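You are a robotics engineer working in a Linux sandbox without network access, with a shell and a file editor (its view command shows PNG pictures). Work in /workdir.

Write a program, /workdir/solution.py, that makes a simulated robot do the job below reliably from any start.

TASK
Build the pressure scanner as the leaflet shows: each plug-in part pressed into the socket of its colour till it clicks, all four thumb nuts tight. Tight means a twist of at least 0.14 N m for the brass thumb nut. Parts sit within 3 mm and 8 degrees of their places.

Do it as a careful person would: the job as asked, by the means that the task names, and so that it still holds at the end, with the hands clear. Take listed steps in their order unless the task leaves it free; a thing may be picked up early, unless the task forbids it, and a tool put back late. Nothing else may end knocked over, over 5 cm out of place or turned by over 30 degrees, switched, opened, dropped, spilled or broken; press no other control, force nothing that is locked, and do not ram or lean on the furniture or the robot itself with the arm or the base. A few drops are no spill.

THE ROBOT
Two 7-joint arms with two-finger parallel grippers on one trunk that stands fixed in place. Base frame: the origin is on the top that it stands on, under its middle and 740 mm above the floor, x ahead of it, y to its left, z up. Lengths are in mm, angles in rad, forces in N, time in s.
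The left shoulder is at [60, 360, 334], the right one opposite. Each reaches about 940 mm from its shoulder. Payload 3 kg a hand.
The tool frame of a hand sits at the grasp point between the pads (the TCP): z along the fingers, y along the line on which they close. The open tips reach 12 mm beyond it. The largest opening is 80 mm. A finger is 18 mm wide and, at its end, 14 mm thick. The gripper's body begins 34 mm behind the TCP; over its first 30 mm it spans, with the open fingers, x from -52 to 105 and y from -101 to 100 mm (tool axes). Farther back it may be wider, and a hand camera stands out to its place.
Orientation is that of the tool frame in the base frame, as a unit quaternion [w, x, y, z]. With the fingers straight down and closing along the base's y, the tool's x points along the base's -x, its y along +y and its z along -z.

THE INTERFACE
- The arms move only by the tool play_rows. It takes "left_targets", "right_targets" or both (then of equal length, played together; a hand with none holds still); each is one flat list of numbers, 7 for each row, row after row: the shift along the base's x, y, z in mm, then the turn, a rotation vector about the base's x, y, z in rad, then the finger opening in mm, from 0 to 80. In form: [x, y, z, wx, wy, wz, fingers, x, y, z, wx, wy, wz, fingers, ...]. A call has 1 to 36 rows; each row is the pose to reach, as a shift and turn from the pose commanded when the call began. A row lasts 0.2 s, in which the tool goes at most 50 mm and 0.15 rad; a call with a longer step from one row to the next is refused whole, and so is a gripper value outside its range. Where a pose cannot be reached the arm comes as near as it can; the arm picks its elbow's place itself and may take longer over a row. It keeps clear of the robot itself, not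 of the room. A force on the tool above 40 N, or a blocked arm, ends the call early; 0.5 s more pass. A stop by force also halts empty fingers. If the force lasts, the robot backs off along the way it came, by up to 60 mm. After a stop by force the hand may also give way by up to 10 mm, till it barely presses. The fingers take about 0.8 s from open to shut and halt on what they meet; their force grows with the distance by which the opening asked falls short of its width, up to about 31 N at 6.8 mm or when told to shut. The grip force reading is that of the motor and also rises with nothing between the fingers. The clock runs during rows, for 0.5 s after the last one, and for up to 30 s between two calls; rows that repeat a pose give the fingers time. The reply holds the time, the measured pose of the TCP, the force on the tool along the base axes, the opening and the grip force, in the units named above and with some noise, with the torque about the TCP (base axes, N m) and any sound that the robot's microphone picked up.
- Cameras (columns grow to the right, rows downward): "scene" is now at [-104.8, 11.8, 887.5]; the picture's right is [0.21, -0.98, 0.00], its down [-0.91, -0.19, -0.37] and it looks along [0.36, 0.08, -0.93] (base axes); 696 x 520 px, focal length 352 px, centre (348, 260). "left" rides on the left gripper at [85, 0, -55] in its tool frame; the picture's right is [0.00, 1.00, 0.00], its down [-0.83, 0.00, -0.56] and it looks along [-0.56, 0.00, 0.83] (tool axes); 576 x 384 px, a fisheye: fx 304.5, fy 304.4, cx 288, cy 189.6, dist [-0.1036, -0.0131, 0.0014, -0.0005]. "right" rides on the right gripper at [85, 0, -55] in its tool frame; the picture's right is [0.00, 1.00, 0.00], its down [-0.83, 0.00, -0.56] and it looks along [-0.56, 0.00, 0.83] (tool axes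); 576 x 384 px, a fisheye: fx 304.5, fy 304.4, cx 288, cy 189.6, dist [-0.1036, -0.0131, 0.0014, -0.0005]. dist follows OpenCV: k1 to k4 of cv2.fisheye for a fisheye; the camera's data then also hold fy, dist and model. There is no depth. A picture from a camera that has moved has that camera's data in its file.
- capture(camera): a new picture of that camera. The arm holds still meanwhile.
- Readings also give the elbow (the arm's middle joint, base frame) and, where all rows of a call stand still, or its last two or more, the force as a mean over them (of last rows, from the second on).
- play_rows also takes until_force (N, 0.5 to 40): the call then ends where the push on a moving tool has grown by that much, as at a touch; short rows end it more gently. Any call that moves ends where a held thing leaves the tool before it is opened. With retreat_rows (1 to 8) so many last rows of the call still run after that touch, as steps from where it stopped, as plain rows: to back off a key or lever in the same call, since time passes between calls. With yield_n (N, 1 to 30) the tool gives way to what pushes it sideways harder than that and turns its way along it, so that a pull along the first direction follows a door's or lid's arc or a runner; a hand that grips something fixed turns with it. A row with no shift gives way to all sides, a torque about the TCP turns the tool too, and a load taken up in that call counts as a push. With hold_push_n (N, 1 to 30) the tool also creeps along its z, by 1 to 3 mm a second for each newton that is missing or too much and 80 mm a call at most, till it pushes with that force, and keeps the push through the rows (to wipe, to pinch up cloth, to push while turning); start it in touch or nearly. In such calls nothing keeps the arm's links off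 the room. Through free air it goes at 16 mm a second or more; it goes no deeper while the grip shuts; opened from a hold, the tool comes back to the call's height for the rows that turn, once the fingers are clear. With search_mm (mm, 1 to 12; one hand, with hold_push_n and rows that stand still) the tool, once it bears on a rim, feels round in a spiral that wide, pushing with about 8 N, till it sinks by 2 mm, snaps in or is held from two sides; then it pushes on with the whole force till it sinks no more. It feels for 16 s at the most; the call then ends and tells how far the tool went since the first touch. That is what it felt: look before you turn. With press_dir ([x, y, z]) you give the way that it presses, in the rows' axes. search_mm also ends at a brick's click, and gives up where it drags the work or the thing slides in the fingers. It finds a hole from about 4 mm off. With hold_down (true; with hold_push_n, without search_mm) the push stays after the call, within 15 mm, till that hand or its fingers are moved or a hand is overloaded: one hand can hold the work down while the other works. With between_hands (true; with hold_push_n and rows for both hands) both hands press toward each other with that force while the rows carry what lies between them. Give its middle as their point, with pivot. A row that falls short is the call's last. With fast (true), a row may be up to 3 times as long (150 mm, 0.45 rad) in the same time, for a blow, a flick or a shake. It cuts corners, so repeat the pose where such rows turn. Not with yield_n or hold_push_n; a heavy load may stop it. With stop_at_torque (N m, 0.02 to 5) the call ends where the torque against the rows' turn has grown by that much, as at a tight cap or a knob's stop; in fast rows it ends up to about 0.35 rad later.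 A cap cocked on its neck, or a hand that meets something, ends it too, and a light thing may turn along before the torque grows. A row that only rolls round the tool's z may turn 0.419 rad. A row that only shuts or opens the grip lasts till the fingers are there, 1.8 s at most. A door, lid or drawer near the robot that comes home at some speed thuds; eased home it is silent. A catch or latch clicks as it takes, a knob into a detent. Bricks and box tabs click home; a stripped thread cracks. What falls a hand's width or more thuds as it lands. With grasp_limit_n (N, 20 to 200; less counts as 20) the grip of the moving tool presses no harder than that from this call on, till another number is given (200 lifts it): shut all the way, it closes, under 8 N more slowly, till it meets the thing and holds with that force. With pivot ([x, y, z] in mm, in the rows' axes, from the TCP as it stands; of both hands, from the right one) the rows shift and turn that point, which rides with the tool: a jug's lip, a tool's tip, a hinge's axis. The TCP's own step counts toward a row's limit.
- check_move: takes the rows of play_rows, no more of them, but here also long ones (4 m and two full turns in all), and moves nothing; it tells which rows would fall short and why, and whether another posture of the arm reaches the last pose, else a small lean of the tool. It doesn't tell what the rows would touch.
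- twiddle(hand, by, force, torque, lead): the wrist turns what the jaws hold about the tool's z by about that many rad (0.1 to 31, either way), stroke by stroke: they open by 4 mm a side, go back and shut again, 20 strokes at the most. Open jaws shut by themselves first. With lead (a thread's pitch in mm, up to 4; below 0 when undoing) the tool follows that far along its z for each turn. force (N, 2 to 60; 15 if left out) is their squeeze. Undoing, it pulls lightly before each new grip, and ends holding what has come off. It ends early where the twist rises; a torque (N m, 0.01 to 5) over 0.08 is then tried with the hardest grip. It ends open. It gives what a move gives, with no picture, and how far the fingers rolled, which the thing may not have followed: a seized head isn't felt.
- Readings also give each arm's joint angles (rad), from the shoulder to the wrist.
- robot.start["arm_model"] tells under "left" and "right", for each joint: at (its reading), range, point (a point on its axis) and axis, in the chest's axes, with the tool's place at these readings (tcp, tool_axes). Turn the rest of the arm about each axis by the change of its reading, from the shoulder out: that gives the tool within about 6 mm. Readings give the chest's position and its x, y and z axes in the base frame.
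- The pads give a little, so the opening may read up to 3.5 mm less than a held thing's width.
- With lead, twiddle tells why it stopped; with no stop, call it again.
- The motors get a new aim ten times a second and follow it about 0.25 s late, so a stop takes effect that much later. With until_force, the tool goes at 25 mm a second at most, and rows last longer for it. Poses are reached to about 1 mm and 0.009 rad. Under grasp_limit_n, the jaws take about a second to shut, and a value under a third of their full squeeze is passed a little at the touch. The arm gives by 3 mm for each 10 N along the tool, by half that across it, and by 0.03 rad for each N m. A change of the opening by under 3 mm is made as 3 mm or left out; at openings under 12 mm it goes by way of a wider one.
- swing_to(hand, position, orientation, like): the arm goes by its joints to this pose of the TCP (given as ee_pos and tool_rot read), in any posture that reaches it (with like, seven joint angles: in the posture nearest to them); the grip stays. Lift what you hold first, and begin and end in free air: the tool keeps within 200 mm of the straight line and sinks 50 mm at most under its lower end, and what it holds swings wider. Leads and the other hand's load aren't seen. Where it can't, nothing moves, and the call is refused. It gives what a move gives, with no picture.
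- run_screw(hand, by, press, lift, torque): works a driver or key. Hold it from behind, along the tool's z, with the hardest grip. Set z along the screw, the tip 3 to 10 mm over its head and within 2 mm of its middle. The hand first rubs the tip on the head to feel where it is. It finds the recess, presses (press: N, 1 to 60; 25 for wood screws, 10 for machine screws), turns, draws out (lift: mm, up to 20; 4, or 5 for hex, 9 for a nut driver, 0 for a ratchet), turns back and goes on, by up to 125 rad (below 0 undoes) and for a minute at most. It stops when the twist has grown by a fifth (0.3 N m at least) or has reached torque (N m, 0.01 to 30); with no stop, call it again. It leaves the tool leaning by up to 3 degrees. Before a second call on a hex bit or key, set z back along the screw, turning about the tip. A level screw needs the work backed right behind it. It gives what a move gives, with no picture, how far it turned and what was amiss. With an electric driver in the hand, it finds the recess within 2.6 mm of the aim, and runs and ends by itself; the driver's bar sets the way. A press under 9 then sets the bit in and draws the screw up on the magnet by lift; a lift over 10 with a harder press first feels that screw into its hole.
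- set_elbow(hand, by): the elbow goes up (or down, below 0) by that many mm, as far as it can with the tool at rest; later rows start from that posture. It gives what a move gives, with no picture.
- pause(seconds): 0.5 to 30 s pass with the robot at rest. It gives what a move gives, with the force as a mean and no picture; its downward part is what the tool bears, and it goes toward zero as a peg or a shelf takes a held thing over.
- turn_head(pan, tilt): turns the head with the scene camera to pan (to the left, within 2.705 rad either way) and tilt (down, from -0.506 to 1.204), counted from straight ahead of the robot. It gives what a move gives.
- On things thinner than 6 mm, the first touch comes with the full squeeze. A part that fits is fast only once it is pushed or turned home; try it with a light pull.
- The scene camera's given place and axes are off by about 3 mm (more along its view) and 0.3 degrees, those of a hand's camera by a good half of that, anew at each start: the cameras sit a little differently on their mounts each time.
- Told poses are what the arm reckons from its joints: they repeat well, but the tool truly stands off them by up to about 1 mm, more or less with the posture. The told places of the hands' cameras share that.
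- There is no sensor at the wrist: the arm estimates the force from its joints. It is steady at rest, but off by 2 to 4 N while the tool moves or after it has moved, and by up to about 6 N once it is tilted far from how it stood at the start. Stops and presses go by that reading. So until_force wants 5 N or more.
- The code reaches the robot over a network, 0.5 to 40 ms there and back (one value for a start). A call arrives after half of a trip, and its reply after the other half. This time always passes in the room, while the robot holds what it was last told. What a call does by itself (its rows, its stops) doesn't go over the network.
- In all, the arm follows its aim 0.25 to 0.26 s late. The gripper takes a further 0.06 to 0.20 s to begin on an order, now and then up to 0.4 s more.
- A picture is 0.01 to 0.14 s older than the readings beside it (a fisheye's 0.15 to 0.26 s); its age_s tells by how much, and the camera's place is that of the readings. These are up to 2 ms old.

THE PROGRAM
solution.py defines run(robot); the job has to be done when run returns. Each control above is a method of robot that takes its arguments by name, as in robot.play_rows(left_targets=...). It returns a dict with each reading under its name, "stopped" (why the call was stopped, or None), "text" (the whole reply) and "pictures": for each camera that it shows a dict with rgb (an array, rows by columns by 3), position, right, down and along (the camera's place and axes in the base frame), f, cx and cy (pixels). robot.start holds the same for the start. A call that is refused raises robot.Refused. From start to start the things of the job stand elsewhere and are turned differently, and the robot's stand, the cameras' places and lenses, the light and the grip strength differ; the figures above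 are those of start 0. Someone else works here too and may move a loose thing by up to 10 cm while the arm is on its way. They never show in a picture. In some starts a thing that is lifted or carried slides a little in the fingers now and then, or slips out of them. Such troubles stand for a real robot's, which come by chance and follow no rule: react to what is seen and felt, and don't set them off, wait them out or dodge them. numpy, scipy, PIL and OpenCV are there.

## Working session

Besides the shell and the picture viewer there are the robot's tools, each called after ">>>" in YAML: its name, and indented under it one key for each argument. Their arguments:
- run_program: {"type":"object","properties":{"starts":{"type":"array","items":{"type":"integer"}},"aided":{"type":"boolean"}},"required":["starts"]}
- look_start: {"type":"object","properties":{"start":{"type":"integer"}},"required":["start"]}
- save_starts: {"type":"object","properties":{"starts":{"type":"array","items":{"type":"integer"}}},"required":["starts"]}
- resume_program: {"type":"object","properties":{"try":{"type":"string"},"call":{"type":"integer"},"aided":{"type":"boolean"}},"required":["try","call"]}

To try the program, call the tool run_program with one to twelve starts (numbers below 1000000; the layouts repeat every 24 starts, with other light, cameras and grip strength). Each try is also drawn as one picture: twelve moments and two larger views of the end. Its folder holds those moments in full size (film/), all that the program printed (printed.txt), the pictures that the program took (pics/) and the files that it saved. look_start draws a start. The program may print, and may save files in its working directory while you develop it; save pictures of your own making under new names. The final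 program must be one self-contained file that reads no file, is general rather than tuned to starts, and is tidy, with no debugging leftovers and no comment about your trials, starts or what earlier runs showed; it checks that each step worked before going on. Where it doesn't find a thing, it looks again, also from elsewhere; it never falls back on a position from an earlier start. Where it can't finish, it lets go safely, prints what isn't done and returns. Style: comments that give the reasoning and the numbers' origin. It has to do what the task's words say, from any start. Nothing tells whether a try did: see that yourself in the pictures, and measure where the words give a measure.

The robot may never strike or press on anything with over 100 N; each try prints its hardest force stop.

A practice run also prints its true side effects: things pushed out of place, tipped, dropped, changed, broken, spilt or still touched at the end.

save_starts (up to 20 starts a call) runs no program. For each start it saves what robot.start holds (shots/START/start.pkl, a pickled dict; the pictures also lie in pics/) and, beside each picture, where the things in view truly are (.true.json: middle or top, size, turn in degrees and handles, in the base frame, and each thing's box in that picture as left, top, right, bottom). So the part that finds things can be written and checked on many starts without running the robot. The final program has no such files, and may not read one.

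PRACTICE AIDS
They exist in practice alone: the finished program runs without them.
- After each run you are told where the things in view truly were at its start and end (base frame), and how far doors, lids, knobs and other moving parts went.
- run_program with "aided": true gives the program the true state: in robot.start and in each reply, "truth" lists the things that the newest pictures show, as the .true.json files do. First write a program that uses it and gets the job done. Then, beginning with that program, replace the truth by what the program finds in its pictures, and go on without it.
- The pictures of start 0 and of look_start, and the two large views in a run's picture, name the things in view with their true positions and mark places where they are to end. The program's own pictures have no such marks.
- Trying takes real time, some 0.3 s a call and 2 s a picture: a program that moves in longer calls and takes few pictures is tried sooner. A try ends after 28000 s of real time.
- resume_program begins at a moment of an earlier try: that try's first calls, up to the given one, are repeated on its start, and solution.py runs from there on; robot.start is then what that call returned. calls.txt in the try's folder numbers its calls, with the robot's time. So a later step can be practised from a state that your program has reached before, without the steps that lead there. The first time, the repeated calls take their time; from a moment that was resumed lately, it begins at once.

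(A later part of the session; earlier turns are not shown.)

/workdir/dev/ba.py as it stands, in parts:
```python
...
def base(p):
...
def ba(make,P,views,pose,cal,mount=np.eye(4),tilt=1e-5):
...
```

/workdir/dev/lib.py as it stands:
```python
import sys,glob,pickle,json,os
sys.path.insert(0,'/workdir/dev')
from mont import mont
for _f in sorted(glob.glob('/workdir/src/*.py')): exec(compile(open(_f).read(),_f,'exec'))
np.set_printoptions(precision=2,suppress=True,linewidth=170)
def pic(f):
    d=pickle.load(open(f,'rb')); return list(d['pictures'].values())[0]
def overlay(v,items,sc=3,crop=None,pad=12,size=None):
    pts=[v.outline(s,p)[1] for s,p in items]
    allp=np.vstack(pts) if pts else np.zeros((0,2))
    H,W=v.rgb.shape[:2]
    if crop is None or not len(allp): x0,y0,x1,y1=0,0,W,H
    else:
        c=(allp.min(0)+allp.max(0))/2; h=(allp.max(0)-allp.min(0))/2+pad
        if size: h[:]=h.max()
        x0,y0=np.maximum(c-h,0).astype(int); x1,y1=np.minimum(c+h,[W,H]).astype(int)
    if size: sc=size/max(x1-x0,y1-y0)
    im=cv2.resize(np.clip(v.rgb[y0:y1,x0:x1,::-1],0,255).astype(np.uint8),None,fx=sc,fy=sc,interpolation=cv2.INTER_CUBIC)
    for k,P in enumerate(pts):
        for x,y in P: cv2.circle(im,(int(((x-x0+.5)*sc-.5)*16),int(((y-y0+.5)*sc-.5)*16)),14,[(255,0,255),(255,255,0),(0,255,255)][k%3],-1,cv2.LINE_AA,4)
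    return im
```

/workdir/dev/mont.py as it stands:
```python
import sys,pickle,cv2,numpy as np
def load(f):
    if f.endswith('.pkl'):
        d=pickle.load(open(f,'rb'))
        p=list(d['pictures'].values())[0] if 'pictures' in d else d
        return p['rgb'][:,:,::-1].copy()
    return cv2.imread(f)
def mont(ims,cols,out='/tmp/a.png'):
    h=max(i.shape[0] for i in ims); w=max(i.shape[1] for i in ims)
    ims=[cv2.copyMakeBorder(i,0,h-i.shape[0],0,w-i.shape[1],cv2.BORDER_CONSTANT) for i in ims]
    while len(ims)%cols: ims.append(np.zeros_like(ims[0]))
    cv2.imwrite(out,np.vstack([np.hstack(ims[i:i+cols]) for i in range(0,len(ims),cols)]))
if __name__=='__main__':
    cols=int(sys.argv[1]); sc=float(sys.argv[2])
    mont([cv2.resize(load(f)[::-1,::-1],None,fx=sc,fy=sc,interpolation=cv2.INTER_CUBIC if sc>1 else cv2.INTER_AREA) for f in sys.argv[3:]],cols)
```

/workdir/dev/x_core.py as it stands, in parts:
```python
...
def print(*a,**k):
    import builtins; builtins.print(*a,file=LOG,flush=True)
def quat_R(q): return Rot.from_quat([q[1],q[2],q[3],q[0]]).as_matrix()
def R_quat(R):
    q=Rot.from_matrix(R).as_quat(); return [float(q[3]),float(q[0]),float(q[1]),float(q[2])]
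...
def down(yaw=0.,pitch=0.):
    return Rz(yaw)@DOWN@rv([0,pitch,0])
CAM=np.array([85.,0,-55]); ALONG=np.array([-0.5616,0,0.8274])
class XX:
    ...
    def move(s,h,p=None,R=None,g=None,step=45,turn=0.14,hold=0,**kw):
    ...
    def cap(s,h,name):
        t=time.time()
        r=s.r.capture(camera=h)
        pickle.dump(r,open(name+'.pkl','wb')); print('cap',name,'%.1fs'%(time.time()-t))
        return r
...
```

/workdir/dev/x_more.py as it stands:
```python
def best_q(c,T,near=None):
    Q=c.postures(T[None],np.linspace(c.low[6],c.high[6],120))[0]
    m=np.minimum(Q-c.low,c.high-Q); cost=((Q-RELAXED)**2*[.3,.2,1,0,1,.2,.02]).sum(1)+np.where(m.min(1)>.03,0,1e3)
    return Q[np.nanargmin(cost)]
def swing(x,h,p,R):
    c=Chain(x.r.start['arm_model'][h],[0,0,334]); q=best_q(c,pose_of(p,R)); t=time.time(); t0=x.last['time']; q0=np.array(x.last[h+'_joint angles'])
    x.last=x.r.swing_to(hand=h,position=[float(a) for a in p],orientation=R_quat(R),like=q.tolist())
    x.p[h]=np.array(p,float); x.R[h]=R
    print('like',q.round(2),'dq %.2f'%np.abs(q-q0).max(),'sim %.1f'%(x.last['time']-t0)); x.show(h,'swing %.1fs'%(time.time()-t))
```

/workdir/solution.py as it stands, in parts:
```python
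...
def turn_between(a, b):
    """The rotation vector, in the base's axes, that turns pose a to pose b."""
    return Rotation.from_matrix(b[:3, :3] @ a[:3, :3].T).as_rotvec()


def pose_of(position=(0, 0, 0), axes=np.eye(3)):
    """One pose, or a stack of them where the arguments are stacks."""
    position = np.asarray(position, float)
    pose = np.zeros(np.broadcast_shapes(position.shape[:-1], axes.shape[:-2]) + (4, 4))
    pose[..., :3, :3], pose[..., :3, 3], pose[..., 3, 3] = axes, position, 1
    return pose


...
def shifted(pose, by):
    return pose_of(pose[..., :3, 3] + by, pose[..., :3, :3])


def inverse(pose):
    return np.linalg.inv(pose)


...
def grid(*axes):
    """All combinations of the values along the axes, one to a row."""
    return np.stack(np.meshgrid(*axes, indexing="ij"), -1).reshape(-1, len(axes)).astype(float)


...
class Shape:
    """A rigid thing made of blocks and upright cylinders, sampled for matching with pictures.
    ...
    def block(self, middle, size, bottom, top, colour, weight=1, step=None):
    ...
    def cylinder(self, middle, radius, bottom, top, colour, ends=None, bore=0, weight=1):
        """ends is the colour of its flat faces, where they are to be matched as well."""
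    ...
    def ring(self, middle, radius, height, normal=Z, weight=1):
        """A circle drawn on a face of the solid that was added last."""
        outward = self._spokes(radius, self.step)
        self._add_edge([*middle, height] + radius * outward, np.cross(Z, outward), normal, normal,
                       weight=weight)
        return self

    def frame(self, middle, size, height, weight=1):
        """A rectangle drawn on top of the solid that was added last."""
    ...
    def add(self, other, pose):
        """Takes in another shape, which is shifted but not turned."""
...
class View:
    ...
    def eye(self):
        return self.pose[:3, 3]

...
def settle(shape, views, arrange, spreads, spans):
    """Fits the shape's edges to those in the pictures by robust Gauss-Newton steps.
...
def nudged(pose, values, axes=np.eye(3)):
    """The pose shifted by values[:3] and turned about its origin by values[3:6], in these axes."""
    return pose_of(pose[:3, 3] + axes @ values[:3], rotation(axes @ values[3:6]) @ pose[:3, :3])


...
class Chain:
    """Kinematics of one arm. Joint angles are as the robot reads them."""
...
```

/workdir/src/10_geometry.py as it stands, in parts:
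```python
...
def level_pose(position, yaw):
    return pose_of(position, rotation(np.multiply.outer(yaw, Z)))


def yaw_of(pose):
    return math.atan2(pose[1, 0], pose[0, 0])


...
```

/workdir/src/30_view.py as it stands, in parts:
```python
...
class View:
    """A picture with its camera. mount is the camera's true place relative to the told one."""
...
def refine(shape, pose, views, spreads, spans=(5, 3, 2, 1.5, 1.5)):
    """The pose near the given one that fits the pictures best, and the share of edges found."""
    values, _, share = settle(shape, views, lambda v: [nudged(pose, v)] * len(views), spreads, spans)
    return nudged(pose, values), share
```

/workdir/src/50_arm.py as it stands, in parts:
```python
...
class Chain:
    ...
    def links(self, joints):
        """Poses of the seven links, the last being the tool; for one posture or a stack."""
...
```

```bash
cd /workdir; d=$(ls -d runs/* | tail -1); echo $d; grep -v -e '^cap' $d/log.txt | sed -E 's/ F \[.*gap [0-9. ]+//' | cut -c1-260; python3 - <<E
exec(open('/workdir/dev/ba.py').read().split("if __name")[0])
s=base(dict(L=149,W=103,top=12,y1=40,r=2.45,rs=4.6,st=20.6,y3=-42))
for k in range(9):
    v=View(pic('$d/lag%d.pkl'%k),gap=80); T,sh=refine(s,level_pose([288,34,0],np.radians(-91)),[v],[5,5,5,1e-5,1e-5,.05],(10,8,5,3,2,1.5,1.5)); print(k,v.eye,T[:3,3],np.degrees(yaw_of(T)).round(2),round(sh,2))
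E
```

```text
runs/007_start19
move 0.7s t 0.8 left [672.0, 128.0, 380.0] cmd [672. 128. 380.]q [0.307, 0.309, 0.065, 1.532, -0.019, 1.302, 0.375] None
like [-0.06 -0.67 -0.05  2.65 -0.03  1.16 -0.09] dq 1.11 sim 2.5
swing 1.9s t 3.3 left [399.6, 400.5, 349.8] cmd [400. 400. 350.]q [-0.063, -0.672, -0.049, 2.648, -0.035, 1.162, -0.086] None
like [ 0.73  0.14  0.3   2.55 -0.1   0.46  1.11] dq 1.30 sim 2.5
swing 1.9s t 5.8 right [287.5, 34.4, 120.2] cmd [288.  34. 120.]q [0.735, 0.141, 0.298, 2.552, -0.105, 0.454, 1.126] None
move 1.4s t 10.0 right [287.7, 34.2, 119.8] cmd [288.  34. 120.]q [0.548, 0.157, 0.475, 2.546, -0.161, 0.464, -0.337] None
move 0.7s t 12.1 right [288.6, -10.1, 120.0] cmd [288. -10. 120.]q [0.494, 0.061, 0.485, 2.672, -0.068, 0.417, -0.459] None
move 0.4s t 14.2 right [288.4, -9.6, 120.0] cmd [288.3 -10.  120. ]q [0.496, 0.063, 0.485, 2.669, -0.073, 0.421, -0.454] None
move 0.5s t 14.9 right [288.4, -9.6, 120.0] cmd [288.6 -10.  120. ]q [0.496, 0.063, 0.485, 2.669, -0.073, 0.421, -0.454] None
move 0.5s t 15.7 right [288.4, -9.6, 120.0] cmd [288.9 -10.  120. ]q [0.496, 0.063, 0.485, 2.669, -0.073, 0.421, -0.454] None
move 0.5s t 16.4 right [288.4, -9.6, 120.0] cmd [288.6 -10.  120. ]q [0.496, 0.063, 0.485, 2.669, -0.073, 0.421, -0.454] None
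move 1.0s t 17.1 right [288.4, -9.6, 120.0] cmd [288.3 -10.  120. ]q [0.496, 0.063, 0.485, 2.669, -0.073, 0.421, -0.454] None
move 0.5s t 17.8 right [288.4, -9.6, 120.0] cmd [288. -10. 120.]q [0.496, 0.063, 0.485, 2.669, -0.073, 0.421, -0.454] None
move 0.5s t 18.6 right [288.4, -9.6, 120.0] cmd [288.   -9.7 120. ]q [0.496, 0.063, 0.485, 2.669, -0.073, 0.421, -0.454] None
move 0.5s t 19.3 right [288.4, -9.6, 120.0] cmd [288.   -9.4 120. ]q [0.496, 0.063, 0.485, 2.669, -0.073, 0.421, -0.454] None
move 0.5s t 20.0 right [288.4, -9.6, 120.0] cmd [288.   -9.7 120. ]q [0.496, 0.063, 0.485, 2.669, -0.073, 0.421, -0.454] None
move 0.5s t 20.7 right [288.4, -9.6, 120.0] cmd [288. -10. 120.]q [0.496, 0.063, 0.485, 2.669, -0.073, 0.421, -0.454] None
move 0.6s t 21.5 right [287.4, -9.6, 110.3] cmd [288. -10. 110.]q [0.499, 0.096, 0.473, 2.669, -0.117, 0.394, -0.421] None
move 1.2s t 22.2 right [287.6, -10.3, 99.8] cmd [288. -10. 100.]q [0.506, 0.133, 0.456, 2.667, -0.166, 0.365, -0.387] None
move 0.6s t 22.9 right [287.6, -10.4, 109.8] cmd [288. -10. 110.]q [0.496, 0.096, 0.475, 2.67, -0.117, 0.391, -0.422] None
move 0.6s t 23.6 right [287.5, -10.2, 109.8] cmd [288. -10. 110.]q [0.497, 0.096, 0.475, 2.67, -0.117, 0.391, -0.421] None
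move 1.9s t 26.4 right [287.5, -10.2, 109.8] cmd [288. -10. 110.]q [0.497, 0.096, 0.475, 2.67, -0.117, 0.391, -0.421] None
like [ 0.93  0.1   0.15  2.7  -0.04  0.34  1.11] dq 1.54 sim 2.7
swing 2.2s t 29.1 right [250.0, 0.4, 100.2] cmd [250.   0. 100.]q [0.815, 0.098, 0.255, 2.702, -0.079, 0.346, 1.145] None
probe [250.   0. 100.] [-250, 0, 0] right hand would fall short: row 1 (row 1: the arm would meet the robot's body; short by 114.0 mm and 0.0 rad; no clear posture reaches the last pose from here)
probe [250.   0. 100.] [0, 0, -150] every row is in reach
move 0.6s t 30.1 right [249.7, -0.1, 149.9] cmd [250.   0. 150.]q [0.812, -0.066, 0.281, 2.705, 0.035, 0.497, 1.061] None
probe [250.   0. 150.] [-250, 0, 0] right hand would fall short: row 1 (row 1: the arm would meet the robot's body; short by 104.0 mm and 0.0 rad; no clear posture reaches the last pose from here)
like [ 0.97  0.13  0.21  2.76 -0.1   0.26 -1.63] dq 2.69 sim 4.4
swing 2.3s t 34.5 right [199.9, 0.2, 79.9] cmd [200.   0.  80.]q [0.862, 0.131, 0.302, 2.758, -0.164, 0.265, -1.581] None
probe [200.   0.  80.] [-200, 0, 0] right hand would fall short: row 1 (row 1: the arm would meet the robot's body; short by 69.0 mm and 0.0 rad; no clear posture reaches the last pose from here)
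move 0.7s t 35.4 right [169.4, -0.5, 45.0] cmd [170.   0.  45.]q [1.066, 0.244, 0.145, 2.761, -0.278, 0.147, -1.419] None
probe [170.   0.  45.] [-170, 0, 0] right hand would fall short: row 1 (row 1: the arm would meet the robot's body; short by 89.0 mm and 0.0 rad; no clear posture reaches the last pose from here)
probe [170.   0.  45.] [-100, 0, -37] right hand would fall short: row 1 (row 1: the arm would meet the robot's body; short by 21.0 mm and 0.0 rad; no clear posture reaches the last pose from here; it does with the tool turned by [-0.279, 0.454, 0.0] rad about
move 0.6s t 36.4 right [169.8, -0.1, 100.2] cmd [170.   0. 100.]q [0.946, 0.031, 0.321, 2.8, -0.042, 0.314, -1.593] None
like [ 0.02 -0.52  1.4   3.    1.17  0.56 -1.29] dq 1.21 sim 2.4
swing 1.4s t 38.8 right [199.7, -120.2, 100.0] cmd [ 200. -120.  100.]q [0.044, -0.471, 1.354, 3.009, 1.122, 0.517, -1.264] None
probe [ 200. -120.  100.] [-200, 0, 0] right hand would fall short: row 1 (row 1: joint 4 at its end (1 is at the shoulder); short by 146.0 mm and 0.0 rad; another posture of the arm reaches the last pose)
probe [ 200. -120.  100.] [-140, 0, -90] every row is in reach
like [-0.06 -0.62 -0.05  2.74 -0.04  1.02 -0.09] dq 1.41 sim 3.1
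swing 1.6s t 41.9 right [400.0, -400.7, 300.2] cmd [ 400. -400.  300.]q [-0.065, -0.62, -0.054, 2.745, -0.035, 1.012, -0.086] None
like [ 0.79 -0.13  0.2   2.6   0.04  0.67 -0.62] dq 0.85 sim 2.0
swing 1.6s t 43.9 left [299.6, -0.6, 199.3] cmd [300.   0. 200.]q [0.747, -0.124, 0.243, 2.597, 0.047, 0.668, -0.62] None
like [ 1.07  0.48  0.17  2.06 -0.14  0.61 -0.23] dq 0.61 sim 1.9
swing 1.0s t 45.8 left [249.8, -200.0, 100.0] cmd [ 250. -200.  100.]q [1.042, 0.487, 0.199, 2.059, -0.159, 0.614, -0.218] None
probe [ 250. -200.  100.] [-250, 0, 0] left hand would fall short: row 1 (row 1: the arm would meet the other arm; short by 138.0 mm and 0.0 rad; no clear posture reaches the last pose from here; it does with the tool turned by [0.0, -0.262, 0.0] rad about the
probe [ 250. -200.  100.] [-172, -30, -90] left hand would fall short: row 1 (row 1: the arm would meet the other arm; short by 64.0 mm and 0.0 rad; no clear posture reaches the last pose from here; it does with the tool turned by [-0.524, 0.0, 0.0] rad about 
probe [ 250. -200.  100.] [-100, -160, -90] left hand would fall short: row 1 (row 1: the arm would meet the robot's body; short by 139.0 mm and 0.0 rad; no clear posture reaches the last pose from here)
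0 [201.9  35.2 175.4] [289.95  34.86  -2.59] -91.12 0.68
1 [202.5  34.9 175.4] [290.82  34.15  -2.66] -91.25 0.66
2 [202.6  34.9 175.4] [290.94  34.14  -2.67] -91.24 0.66
3 [281.3 -49.7 175.4] [288.    37.86  -2.71] -91.15 0.72
4 [281.3 -49.7 175.4] [287.92  37.73  -2.72] -91.23 0.72
5 [281.2 -49.7 175.3] [287.94  37.77  -2.83] -91.21 0.71
6 [282.2 -94.3 175.4] [288.65  34.21  -2.49] -91.25 0.67
7 [282.  -93.9 175.5] [288.23  37.78  -2.5 ] -91.31 0.68
8 [282.  -93.7 175.5] [288.19  37.65  -2.35] -91.29 0.67
```

```bash
cd /workdir; cat > src/25_parts.py <<'E'

# ---------------------------------------------------------------------------------------- parts
# All sizes were measured on the kit with the hand cameras. A part's frame has its origin under
# its middle, and its axes run like the base's once the part is in place.

POSTS = [(-62, 40), (62, 40), (62, -8), (-62, -8)]
POST_TOP = 55
SENSOR_SOCKETS = {"white": (48, -32), "blue": (16, -32), "yellow": (-16, -32), "red": (-48, -32)}


def base_shape():
    shape = Shape(2).block((0, 0), (149, 103), 10, 12, "grey", weight=0.5, step=6)
    for foot in POSTS + [(-62, -42), (0, -42), (62, -42)]:
        shape.cylinder(foot, 4.6, 12.4, 20, "yellow", ends="yellow")
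    for post in POSTS:
        shape.cylinder(post, 2.45, 21, POST_TOP - 2, "grey")
    return shape


def board_shape(size, colour, holes, sockets):
    shape = Shape(1.5).block((0, 0), size, 0, 2, colour, weight=0.5, step=6)
    for hole in holes:
        shape.ring(hole, 2.8, 2.2).ring(hole, 5.05, 2.2)
    for middle, outside, inside, top, tint in sockets:
        shape.block(middle, outside, 2, top, tint, step=2.5).frame(middle, inside, top, weight=0.5)
    return shape


def sensor_board_shape():
    sockets = [(middle, (20, 20), (16, 11), 9, tint) for tint, middle in SENSOR_SOCKETS.items()]
    shape = board_shape((143.7, 97.6), "green", POSTS, sockets)
    return shape.block((0, 4), (35.8, 13.8), 2, 14.8, "black", step=2.5)


def logger_board_shape():
    sockets = [((-16, 0), (40, 20.2), (32.4, 12.4), 12, "black"), ((24, 0), (18, 22), (12, 16.2), 12, "orange")]
    return board_shape((143.6, 65.7), "blue", grid([-62, 62], [-24, 24]), sockets)


def sensor_shape(colour):
    shape = Shape(1.5).block((0, 0), (17.8, 17.8), 6, 18, colour).block((0, 0), (13.8, 9), 0, 6, "black")
    for x in (-4.5, 4.5):
        shape.cylinder((x, 0), 1.65, 18, 25, "black", ends="black", weight=0.5)
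    return shape


def terminal_shape():
    shape = Shape(1.5).block((0, 0), (9, 13.8), 0, 6, "black").block((0, 0), (15.8, 19.8), 6, 20, "orange")
    for y in (-5, 5):
        shape.cylinder((0, y), 2.2, 20, 20.3, None, ends="grey", weight=0.5)
    return shape


def controller_shape():
    shape = Shape(1.5).block((0, 0), (30, 10), 0, 6, "black").block((0, 0), (39.8, 19.8), 6, 14, "black")
    return shape.block((0, 0), (18, 14), 14, 16, "grey")


def spacer_shape():
    return Shape(1.5).cylinder((0, 0), 6, 0, 20, "mirror", ends="grey", bore=2.8)


def nut_shape():
    return Shape(1.5).cylinder((0, 0), 8.85, 0, 12, "yellow", ends="yellow", bore=2.55)

E
cat >> dev/x_more.py <<'E'
def V(x,h,name,mount=np.eye(4)):
    time.sleep(.6); return View(x.cap(h,name)['pictures'][h],mount,x.last[h+'_finger_gap'])
def calib(x,h,B):
    vs=[]
    for k,(yaw,pt) in enumerate([(0,0),(0,.55),(1.5,0),(2.9,0)] if h=='right' else [(0,0),(0,.55),(-1.5,0),(-2.9,0)]):
        R=down(yaw,pt); swing(x,h,B[:3,3]+[0,0,25]-R@(CAM+ALONG*185),R); vs.append(V(x,h,'cal%s%d'%(h,k)))
    def arrange(v):
        for w in vs: w.pose=w.told@nudged(np.eye(4),v[6:])
        return [nudged(B,v)]*len(vs)
    v,cov,sh=settle(base_shape(),vs,arrange,[5,5,.5,1e-4,1e-4,.05,2,2,2,.004,.004,.004],(10,8,5,3,2,1.5,1.5))
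    print('calib',h,v.round(4),np.sqrt(np.diag(cov)).round(4),sh)
    return nudged(B,v),nudged(np.eye(4),v[6:])
def tool(x,h): return pose_of(x.last[h+'_ee_pos'],quat_R(x.last[h+'_tool_rot']))
def go(x,h,T,**k): return x.move(h,T[:3,3],T[:3,:3],**k)
def extra(x):
    print({k:v for k,v in x.last.items() if not k.startswith(('left_','right_','chest','left joints','right joints')) and k not in('text','truth','pictures')})
def pick(x,h,M,shape,P,grip,name,w,spr=[5,5,.7,1e-3,1e-3,.05]):
    G=P@grip; swing(x,h,G[:3,3]+[0,0,65],G[:3,:3]); v=V(x,h,name+'_hover',M)
    P,sh=refine(shape,P,[v],spr); print(name,P[:3,3],np.degrees(yaw_of(P)),sh); G=P@grip
    go(x,h,shifted(G,[0,0,25]),g=w+14,hold=3); go(x,h,G,step=6); x.move(h,g=0); extra(x); H=inverse(tool(x,h))@P
    go(x,h,shifted(G,[0,0,85]),step=20); return H
def over(x,h,M,shape,H,asm,B,slot,name,off):
    T=shifted(B@slot@inverse(H),off); swing(x,h,T[:3,3],T[:3,:3]); v=V(x,h,name+'_over',M)
    Pp,sh=refine(shape,v.tool@H,[v],[1,1,.3,.01,.01,.02]); H2=inverse(v.tool)@Pp; print('inhand',H[:3,3],H2[:3,3],turn_between(H,H2),sh)
    v.screens.append((Pp,shape.solids)); B2,sh=refine(asm,B,[v],[3,3,.5,1e-4,1e-4,.03]); print('base',B2[:3,3],np.degrees(yaw_of(B2)),sh)
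    return B2@slot@inverse(H2)
def creep(x,h,T,hs):
    e=np.zeros(3)
    for z in hs:
        go(x,h,shifted(T,e+[0,0,z]),step=25 if z==hs[0] else 3); d=T[:3,3]+[0,0,z]-x.last[h+'_ee_pos']; print('err',d.round(2),turn_between(T,tool(x,h)).round(4))
        if z!=hs[0]: e+=d*[1,1,0]*.7
    return e
E
cat > /tmp/e.py <<'E'
def run(robot):
    x=XX(robot); h='left'
    x.move('left',[672,128,380])
    swing(x,'right',[300,-600,400],down(0))
    swing(x,'left',[400,200,330],down(0))
    B,M=calib(x,h,level_pose([288,34,0],np.radians(-91)))
    pickle.dump((B,M),open('/workdir/runs/BM.pkl' if 0 else 'BM.pkl','wb'))
    sb=sensor_board_shape()
    H=pick(x,h,M,sb,level_pose([255,213,14],np.radians(96)),pose_of([0,4,15.5],down(np.pi)),'board',14,[5,5,3,.02,.02,.05])
    slot=pose_of([0,0,20]); asm=base_shape()
    T=over(x,h,M,sb,H,asm,B,slot,'board',-110*B[:3,1]+[0,0,85])
    go(x,h,shifted(T,[0,0,70]))
    e=creep(x,h,T,[55,48,43,38]); V(x,h,'board_close',M)
    for z in (34,30,20,0,-4): go(x,h,shifted(T,e+[0,0,z]),step=2,until_force=6); extra(x)
    V(x,h,'board_in',M)
    x.move(h,g=24); x.move(h,x.p[h]+[0,0,90]); x.move(h,g=80); V(x,h,'board_done',M)
    asm.add(sb,slot)
    s=sensor_shape('yellow')
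    H=pick(x,h,M,s,level_pose([447,1,0],np.radians(107)),pose_of([0,0,19.5],down(np.pi)),'yellow',18)
    if (B@inverse(H))[1,0]<0: H=H@level_pose([0,0,0],np.pi)
    slot=pose_of([-16,-32,23])
    T=over(x,h,M,s,H,asm,B,slot,'yellow',[0,0,50])
    e=creep(x,h,T,[25,19,14,9]); V(x,h,'yellow_close',M)
    go(x,h,shifted(T,e+[0,0,-3]),step=1.5,until_force=6); extra(x); print('seat',T[:3,3])
    for k in range(8): x.move(h,x.p[h]+[0,0,-1.5],hold=2); extra(x)
    V(x,h,'yellow_in',M)
    x.move(h,g=25); x.move(h,x.p[h]+[0,0,90]); x.move(h,g=80); V(x,h,'yellow_done',M)
E
sed -i 's/^    slot=pose_of(\[0,0,20\]); asm=base_shape()/    slot=pose_of([0,0,20]); asm=base_shape()/' /tmp/e.py
cat src/*.py dev/x_core.py dev/x_more.py /tmp/e.py > solution.py
```

```text
(no output)
```

>>> run_program:
  starts: [19]
  aided: true

```text
start 19: the program crashed; ended at 25 s after 18 calls; force stops 0; side effects: sc lower is still touched; picture: runs/008_start19/film.png
truly, at the start (base frame, mm): scanner base middle [288.0, 34.0, 28.0], turned -91.0 degrees; sensor board middle [255.0, 213.0, 22.0], turned 96.0 degrees; logger board middle [372.0, 203.0, 20.0], turned 79.0 degrees; steel spacer middle [414.0, -57.0, 10.0], turned -115.0 degrees; steel spacer middle [190.0, 36.0, 10.0], turned -154.0 degrees; steel spacer middle [436.0, -115.0, 10.0], turned -54.0 degrees; steel spacer middle [172.0, -180.0, 10.0], turned 8.0 degrees; red pressure sensor middle [354.0, -295.0, 12.0], turned -139.0 degrees; yellow pressure sensor middle [447.0, 1.0, 12.0], turned 107.0 degrees; blue pressure sensor middle [164.0, 93.0, 12.0], turned 136.0 degrees; white pressure sensor middle [66.0, -97.0, 12.0], turned 133.0 degrees; controller module middle [378.0, -387.0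, 8.0], turned 78.0 degrees; terminal block middle [421.0, -340.0, 10.0], turned -177.0 degrees; brass thumb nut middle [100.0, 150.0, 6.0], turned 92.0 degrees; brass thumb nut middle [349.0, 315.0, 6.0], turned 72.0 degrees; brass thumb nut middle [477.0, -275.0, 6.0], turned 87.0 degrees
truly, at the end (base frame, mm): scanner base middle [288.0, 34.0, 28.0], turned -91.0 degrees; sensor board middle [254.0, 213.0, 95.0], turned 96.0 degrees; logger board middle [372.0, 203.0, 20.0], turned 79.0 degrees; steel spacer middle [414.0, -57.0, 10.0], turned -115.0 degrees; steel spacer middle [190.0, 36.0, 10.0], turned -154.0 degrees; steel spacer middle [436.0, -115.0, 10.0], turned -54.0 degrees; steel spacer middle [172.0, -180.0, 10.0], turned 8.0 degrees; red pressure sensor middle [354.0, -295.0, 12.0], turned -139.0 degrees; yellow pressure sensor middle [447.0, 1.0, 12.0], turned 107.0 degrees; blue pressure sensor middle [164.0, 93.0, 12.0], turned 136.0 degrees; white pressure sensor middle [66.0, -97.0, 12.0], turned 133.0 degrees; controller module middle [378.0, -387.0, 8.0], turned 78.0 degrees; terminal block middle [421.0, -340.0, 10.0], turned -177.0 degrees; brass thumb nut middle [100.0, 150.0, 6.0], turned 92.0 degrees; brass thumb nut middle [349.0, 315.0, 6.0], turned 72.0 degrees; brass thumb nut middle [477.0, -275.0, 6.0], turned 87.0 degrees
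Traceback (most recent call last):
  File "solution.py", line 673, in run
    T=over(x,h,M,sb,H,asm,B,slot,'board',-110*B[:3,1]+[0,0,85])
  File "solution.py", line 653, in over
    T=shifted(B@slot@inverse(H),off); swing(x,h,T[:3,3],T[:3,:3]); v=V(x,h,name+'_over',M)
                                      ~~~~~^^^^^^^^^^^^^^^^^^^^^^
  File "solution.py", line 628, in swing
    x.last=x.r.swing_to(hand=h,position=[float(a) for a in p],orientation=R_quat(R),like=q.tolist())
           ~~~~~~~~~~~~^^^^^^^^^^^^^^^^^^^^^^^^^^^^^^^^^^^^^^^^^^^^^^^^^^^^^^^^^^^^^^^^^^^^^^^^^^^^^
Refused: it found no way there; nothing moved
```

```bash
cd /workdir; d=$(ls -d runs/* | tail -1); echo $d; grep -v -e '^cap' -e '^like' -e '^left_' -e '^right_' -e '^time' -e "^{'stopped': None, 'time': [0-9.]*}" $d/log.txt | sed -E 's/ q \[[^]]*\]//; s/^move [0-9.]*s //; s/, /,/g' | cut -c1-260 | tail -n +8
```

```text
runs/008_start19
calib left [-9.2050e-01 -5.0890e-01  4.8790e-01 -0.0000e+00 -0.0000e+00  7.0000e-04
  8.6140e-01  1.0588e+00 -1.1018e+00  1.1000e-03  2.2000e-03 -3.7000e-03] [4.540e-02 3.920e-02 1.643e-01 1.000e-04 1.000e-04 3.200e-03 3.532e-01
 3.185e-01 1.700e-01 1.600e-03 1.800e-03 2.900e-03] 0.5871218751944506
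swing 2.3s t 19.2 left [250.7,212.9,94.2] cmd [251.  212.6  94.5] F [1.4,-0.9,-0.7] T [0.32,0.26,-0.1] gap 80.0 0.0 None
board [254.0896291  212.59505598  13.71302821] 96.38001694809438 0.6148509675003176
t 21.2 left [249.9,212.2,54.0] cmd [250.1 212.1  54.2] F [-0.9,0.9,1.8] T [0.04,0.02,-0.06] gap 28.2 0.0 None
t 22.8 left [250.3,212.5,34.8] cmd [250.1 212.1  29.2] F [-4.7,0.1,19.4] T [0.25,-0.42,0.26] gap 27.8 0.1 None
t 23.7 left [250.7,212.1,34.7] cmd [250.3 212.5  34.8] F [-2.4,0.3,24.2] T [0.06,-0.23,0.15] gap 13.0 37.2 None
t 25.1 left [249.6,212.1,108.5] cmd [250.1 212.1 114.2] F [0.6,-0.2,-2.2] T [0.28,0.19,-0.13] gap 13.0 37.3 None
```

```bash
cd /workdir; cp /tmp/e.py /tmp/e_mech.py; tail -3 runs/008_start19/calls.txt; tail -1 runs/008_start19/log.txt; cat > /tmp/e.py <<'E'
def run(robot):
    x=XX(robot); h='left'; x.g[h]=0
    R0=x.R[h].copy()
    def tr(p,R):
        c=Chain(pickle.load(open('/workdir/shots/19/start.pkl','rb'))['arm_model'][h],[0,0,334]); q=best_q(c,pose_of(p,R)); t=time.time()
        try: x.last=robot.swing_to(hand=h,position=p,orientation=R_quat(R),like=q.tolist()); print('ok',p,q.round(2),x.last[h+'_joint angles'],x.last['time'])
        except robot.Refused as e: print('refused',p,q.round(2),e,time.time()-t)
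    print('arm_model' in robot.start)
    tr([260,212,109],R0)
    tr([260,212,109],down(0))
    tr([260,212,109],down(1.55))
    tr([178,36,125],down(1.55))
    tr([200,36,125],down(1.55))
    tr([230,36,125],down(1.55))
    tr([288,36,125],down(1.55))
    tr([288,36,95],down(1.55))
    tr([260,212,109],R0)
    tr([288,36,125],down(1.55))
    tr([178,36,200],down(1.55))
E
cat src/*.py dev/x_core.py dev/x_more.py /tmp/e.py > solution.py
```

```text
15 22.8 s play_rows
16 23.7 s play_rows
17 25.1 s play_rows
right_force: 
```

>>> resume_program:
  try: "008_start19"
  call: 17
  aided: true

```text
start 19: the program ran to its end; ended at 36 s after 11 calls; force stops 0; side effects: sc lower is still touched; picture: runs/009_start19/film.png
truly, at the start (base frame, mm): scanner base middle [288.0, 34.0, 28.0], turned -91.0 degrees; sensor board middle [255.0, 213.0, 22.0], turned 96.0 degrees; logger board middle [372.0, 203.0, 20.0], turned 79.0 degrees; steel spacer middle [414.0, -57.0, 10.0], turned -115.0 degrees; steel spacer middle [190.0, 36.0, 10.0], turned -154.0 degrees; steel spacer middle [436.0, -115.0, 10.0], turned -54.0 degrees; steel spacer middle [172.0, -180.0, 10.0], turned 8.0 degrees; red pressure sensor middle [354.0, -295.0, 12.0], turned -139.0 degrees; yellow pressure sensor middle [447.0, 1.0, 12.0], turned 107.0 degrees; blue pressure sensor middle [164.0, 93.0, 12.0], turned 136.0 degrees; white pressure sensor middle [66.0, -97.0, 12.0], turned 133.0 degrees; controller module middle [378.0, -387.0, 8.0], turned 78.0 degrees; terminal block middle [421.0, -340.0, 10.0], turned -177.0 degrees; brass thumb nut middle [100.0, 150.0, 6.0], turned 92.0 degrees; brass thumb nut middle [349.0, 315.0, 6.0], turned 72.0 degrees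; brass thumb nut middle [477.0, -275.0, 6.0], turned 87.0 degrees
truly, at the end (base frame, mm): scanner base middle [288.0, 34.0, 28.0], turned -91.0 degrees; sensor board middle [264.0, 213.0, 96.0], turned 97.0 degrees; logger board middle [372.0, 203.0, 20.0], turned 79.0 degrees; steel spacer middle [414.0, -57.0, 10.0], turned -115.0 degrees; steel spacer middle [190.0, 36.0, 10.0], turned -154.0 degrees; steel spacer middle [436.0, -115.0, 10.0], turned -54.0 degrees; steel spacer middle [172.0, -180.0, 10.0], turned 8.0 degrees; red pressure sensor middle [354.0, -295.0, 12.0], turned -139.0 degrees; yellow pressure sensor middle [447.0, 1.0, 12.0], turned 107.0 degrees; blue pressure sensor middle [164.0, 93.0, 12.0], turned 136.0 degrees; white pressure sensor middle [66.0, -97.0, 12.0], turned 133.0 degrees; controller module middle [378.0, -387.0, 8.0], turned 78.0 degrees; terminal block middle [421.0, -340.0, 10.0], turned -177.0 degrees; brass thumb nut middle [100.0, 150.0, 6.0], turned 92.0 degrees; brass thumb nut middle [349.0, 315.0, 6.0], turned 72.0 degrees; brass thumb nut middle [477.0, -275.0, 6.0], turned 87.0 degrees
```

```bash
cd /workdir; d=$(ls -d runs/* | tail -1); echo $d; cat $d/log.txt
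```

```text
runs/009_start19
True
ok [260, 212, 109] [-0.62  0.43  1.49  2.75  2.25 -0.54 -2.93] [-0.637, 0.457, 1.504, 2.759, 2.21, -0.562, -2.883] 25.9
ok [260, 212, 109] [-0.62  0.41  1.5   2.76  2.23 -0.53 -1.43] [-0.632, 0.435, 1.511, 2.766, 2.204, -0.55, -1.408] 28.7
ok [260, 212, 109] [-0.62  0.41  1.49  2.76  2.24 -0.53  0.1 ] [-0.634, 0.412, 1.506, 2.765, 2.234, -0.527, 0.106] 31.4
refused [178, 36, 125] [ 1.08 -0.14  0.15  2.9   0.06  0.38 -3.55] it found no way there; nothing moved 0.9524247646331787
refused [200, 36, 125] [ 1.04 -0.12  0.13  2.88  0.04  0.38 -3.6 ] it found no way there; nothing moved 0.4356245994567871
refused [230, 36, 125] [ 1.36 -0.09 -0.29  2.84 -0.07  0.39 -3.6 ] it found no way there; nothing moved 0.49374914169311523
refused [288, 36, 125] [-0.69  0.19  1.56  2.72 -0.45  0.46 -3.46] it found no way there; nothing moved 0.36840343475341797
refused [288, 36, 95] [ 0.2   0.12  0.7   2.73 -0.25  0.33 -3.6 ] it found no way there; nothing moved 0.34680676460266113
ok [260, 212, 109] [-0.62  0.43  1.49  2.75  2.25 -0.54 -2.93] [-0.644, 0.476, 1.52, 2.768, 2.173, -0.576, -2.838] 36.3
refused [288, 36, 125] [-0.69  0.19  1.56  2.72 -0.45  0.46 -3.46] it found no way there; nothing moved 0.3568556308746338
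refused [178, 36, 200] [ 1.05 -0.4   0.2   2.87  0.12  0.67 -3.6 ] it found no way there; nothing moved 0.44841909408569336
```

```bash
cd /workdir; cat > /tmp/t.py <<'E'
exec(open('/workdir/dev/lib.py').read())
st=pickle.load(open('shots/19/start.pkl','rb'))
c=Chain(st['arm_model']['left'],st['chest position'])
a=[-0.634, 0.412, 1.506, 2.765, 2.234, -0.527, 0.106]; b=[-0.644, 0.476, 1.52, 2.768, 2.173, -0.576, -2.838]
for q0,q1 in [(a,[1.08,-0.14,0.15,2.9,0.06,0.38,-3.55]),(a,[0.2,0.12,0.7,2.73,-0.25,0.33,-3.6]),(b,[1.08,-0.14,0.15,2.9,0.06,0.38,-3.55]),(b,[-0.69,0.19,1.56,2.72,-0.45,0.46,-3.46]),(b,[1.05,-0.4,0.2,2.87,0.12,0.67,-3.6])]:
    L=c.links(np.linspace(q0,q1,7))[:,6]; print(L[:,:3,3].round().astype(int).tolist(),np.degrees(np.arccos(-L[:,2,2])).round())
E
python3 /tmp/t.py; grep -A1 like runs/008_start19/log.txt | sed -E 's/ F \[.*gap [0-9. ]+//' | grep -v '^--'
```

```text
[[260, 212, 109], [298, 182, 88], [313, 134, 84], [300, 84, 89], [265, 47, 100], [220, 32, 113], [180, 36, 125]] [ 0.  8. 13. 14. 12.  7.  0.]
[[260, 212, 109], [320, 173, 97], [353, 119, 97], [354, 67, 100], [333, 33, 101], [305, 23, 99], [289, 37, 95]] [ 0. 11. 18. 20. 18. 11.  0.]
[[260, 212, 109], [295, 179, 85], [309, 132, 78], [296, 84, 83], [262, 48, 95], [219, 32, 110], [180, 36, 125]] [ 1.  8. 12. 14. 12.  7.  0.]
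[[260, 212, 109], [331, 154, 112], [363, 87, 130], [357, 31, 147], [328, 1, 151], [298, 5, 141], [289, 35, 126]] [ 1. 15. 26. 29. 25. 15.  0.]
[[260, 212, 109], [300, 172, 89], [315, 117, 92], [299, 64, 111], [259, 29, 138], [213, 21, 168], [177, 36, 199]] [ 1.  9. 15. 16. 14.  8.  0.]
like [-0.65 -0.71 -0.11  2.54 -0.07  1.31 -0.71] dq 0.52 sim 1.6
swing 0.9s t 2.8 right [299.6, -600.4, 399.7] cmd [ 300. -600.  400.]q [-0.625, -0.709, -0.131, 2.539, -0.086, 1.306, -0.702] None
like [ 0.34 -0.53  0.1   2.6   0.06  1.07  0.39] dq 1.07 sim 2.5
swing 1.2s t 5.3 left [399.7, 200.0, 330.2] cmd [400. 200. 330.]q [0.333, -0.534, 0.099, 2.601, 0.058, 1.073, 0.387] None
like [ 0.44 -0.03  0.57  2.77  0.04  0.4   0.97] dq 0.67 sim 1.6
swing 1.5s t 6.9 left [269.2, 34.2, 122.8] cmd [269.1  34.  123.1]q [0.492, -0.028, 0.515, 2.768, 0.03, 0.401, 0.979] None
like [0.46 0.23 0.3  2.38 0.37 0.98 0.49] dq 0.58 sim 2.1
swing 0.8s t 9.0 left [322.5, 34.1, 118.6] cmd [323.2  34.  118.5]q [0.452, 0.236, 0.305, 2.381, 0.365, 0.984, 0.487] None
like [ 0.88 -0.04  0.06  2.79  0.01  0.39 -0.57] dq 1.06 sim 2.8
swing 1.3s t 11.8 left [286.8, 52.6, 123.4] cmd [286.7  52.8 123.1]q [0.71, -0.038, 0.23, 2.782, 0.024, 0.401, -0.586] None
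like [ 0.31  0.02  0.61  2.71 -0.03  0.41 -1.96] dq 1.38 sim 3.2
swing 1.3s t 15.0 left [306.3, 38.6, 123.5] cmd [306.3  38.5 123.1]q [0.698, 0.016, 0.218, 2.714, -0.01, 0.414, -1.972] None
like [-0.56  0.47  1.47  2.82  2.06 -0.54 -2.69] dq 2.07 sim 4.2
swing 2.3s t 19.2 left [250.7, 212.9, 94.2] cmd [251.  212.6  94.5]q [-0.576, 0.522, 1.491, 2.834, 1.998, -0.578, -2.634] None
```

```bash
cd /workdir; sed -e "s/h='left'/h='right'/; s/swing(x,'right',\[300,-600,400\]/swing(x,'left',[300,600,400]/; s/swing(x,'left',\[400,200,330\]/swing(x,'right',[400,-200,330]/; s/pose_of(\[0,4,15.5\],down(np.pi))/pose_of([0,4,15.5],down(0))/; s/pose_of(\[0,0,19.5\],down(np.pi))/pose_of([0,0,19.5],down(0))/; s/level_pose(\[447,1,0\],np.radians(107))/level_pose([164,93,0],np.radians(136))/; s/sensor_shape('yellow')/sensor_shape('blue')/; s/\[-16,-32,23\]/[16,-32,23]/" /tmp/e_mech.py > /tmp/e.py; sed -i 's/g=w+14/g=w+8/' dev/x_more.py; cat >> dev/x_more.py <<'E'
np.set_printoptions(precision=3,suppress=True,linewidth=200)
E
cat src/*.py dev/x_core.py dev/x_more.py /tmp/e.py > solution.py
cat > dev/xl.sh <<'E'
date; d=$(ls -d runs/* | tail -1); echo $d; grep -v -e '^cap' -e '^like' -e '^left_' -e '^right_' -e '^time' -e "^{'stopped': None, 'time': [0-9.]*}" $d/log.txt | sed -E 's/ q \[[^]]*\]//; s/^move [0-9.]*s //; s/, /,/g; s/ (right|left) / /; s/ None$//' | cut -c1-400
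E
```

```text
(no output)
```

>>> run_program:
  starts: [19]
  aided: true

```text
start 19: the program ran to its end; ended at 85 s after 62 calls; force stops 0; side effects: none; picture: runs/010_start19/film.png
truly, at the start (base frame, mm): scanner base middle [288.0, 34.0, 28.0], turned -91.0 degrees; sensor board middle [255.0, 213.0, 22.0], turned 96.0 degrees; logger board middle [372.0, 203.0, 20.0], turned 79.0 degrees; steel spacer middle [414.0, -57.0, 10.0], turned -115.0 degrees; steel spacer middle [190.0, 36.0, 10.0], turned -154.0 degrees; steel spacer middle [436.0, -115.0, 10.0], turned -54.0 degrees; steel spacer middle [172.0, -180.0, 10.0], turned 8.0 degrees; red pressure sensor middle [354.0, -295.0, 12.0], turned -139.0 degrees; yellow pressure sensor middle [447.0, 1.0, 12.0], turned 107.0 degrees; blue pressure sensor middle [164.0, 93.0, 12.0], turned 136.0 degrees; white pressure sensor middle [66.0, -97.0, 12.0], turned 133.0 degrees; controller module middle [378.0, -387.0, 8.0], turned 78.0 degrees; terminal block middle [421.0, -340.0, 10.0], turned -177.0 degrees; brass thumb nut middle [100.0, 150.0, 6.0], turned 92.0 degrees; brass thumb nut middle [349.0, 315.0, 6.0], turned 72.0 degrees; brass thumb nut middle [477.0, -275.0, 6.0], turned 87.0 degrees
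truly, at the end (base frame, mm): scanner base middle [287.0, 34.0, 28.0], turned -91.0 degrees; sensor board middle [215.0, 34.0, 21.0], turned -90.0 degrees; logger board middle [372.0, 203.0, 20.0], turned 79.0 degrees; steel spacer middle [414.0, -57.0, 10.0], turned -115.0 degrees; steel spacer middle [157.0, 31.0, 10.0], turned 2.0 degrees; steel spacer middle [436.0, -115.0, 10.0], turned -54.0 degrees; steel spacer middle [172.0, -180.0, 10.0], turned 8.0 degrees; red pressure sensor middle [354.0, -295.0, 12.0], turned -139.0 degrees; yellow pressure sensor middle [447.0, 1.0, 12.0], turned 107.0 degrees; blue pressure sensor middle [233.0, 21.0, 33.0], turned -90.0 degrees; white pressure sensor middle [66.0, -97.0, 12.0], turned 133.0 degrees; controller module middle [378.0, -387.0, 8.0], turned 78.0 degrees; terminal block middle [421.0, -340.0, 10.0], turned -177.0 degrees; brass thumb nut middle [100.0, 150.0, 6.0], turned 92.0 degrees; brass thumb nut middle [349.0, 315.0, 6.0], turned 72.0 degrees; brass thumb nut middle [477.0, -275.0, 6.0], turned 87.0 degrees
```

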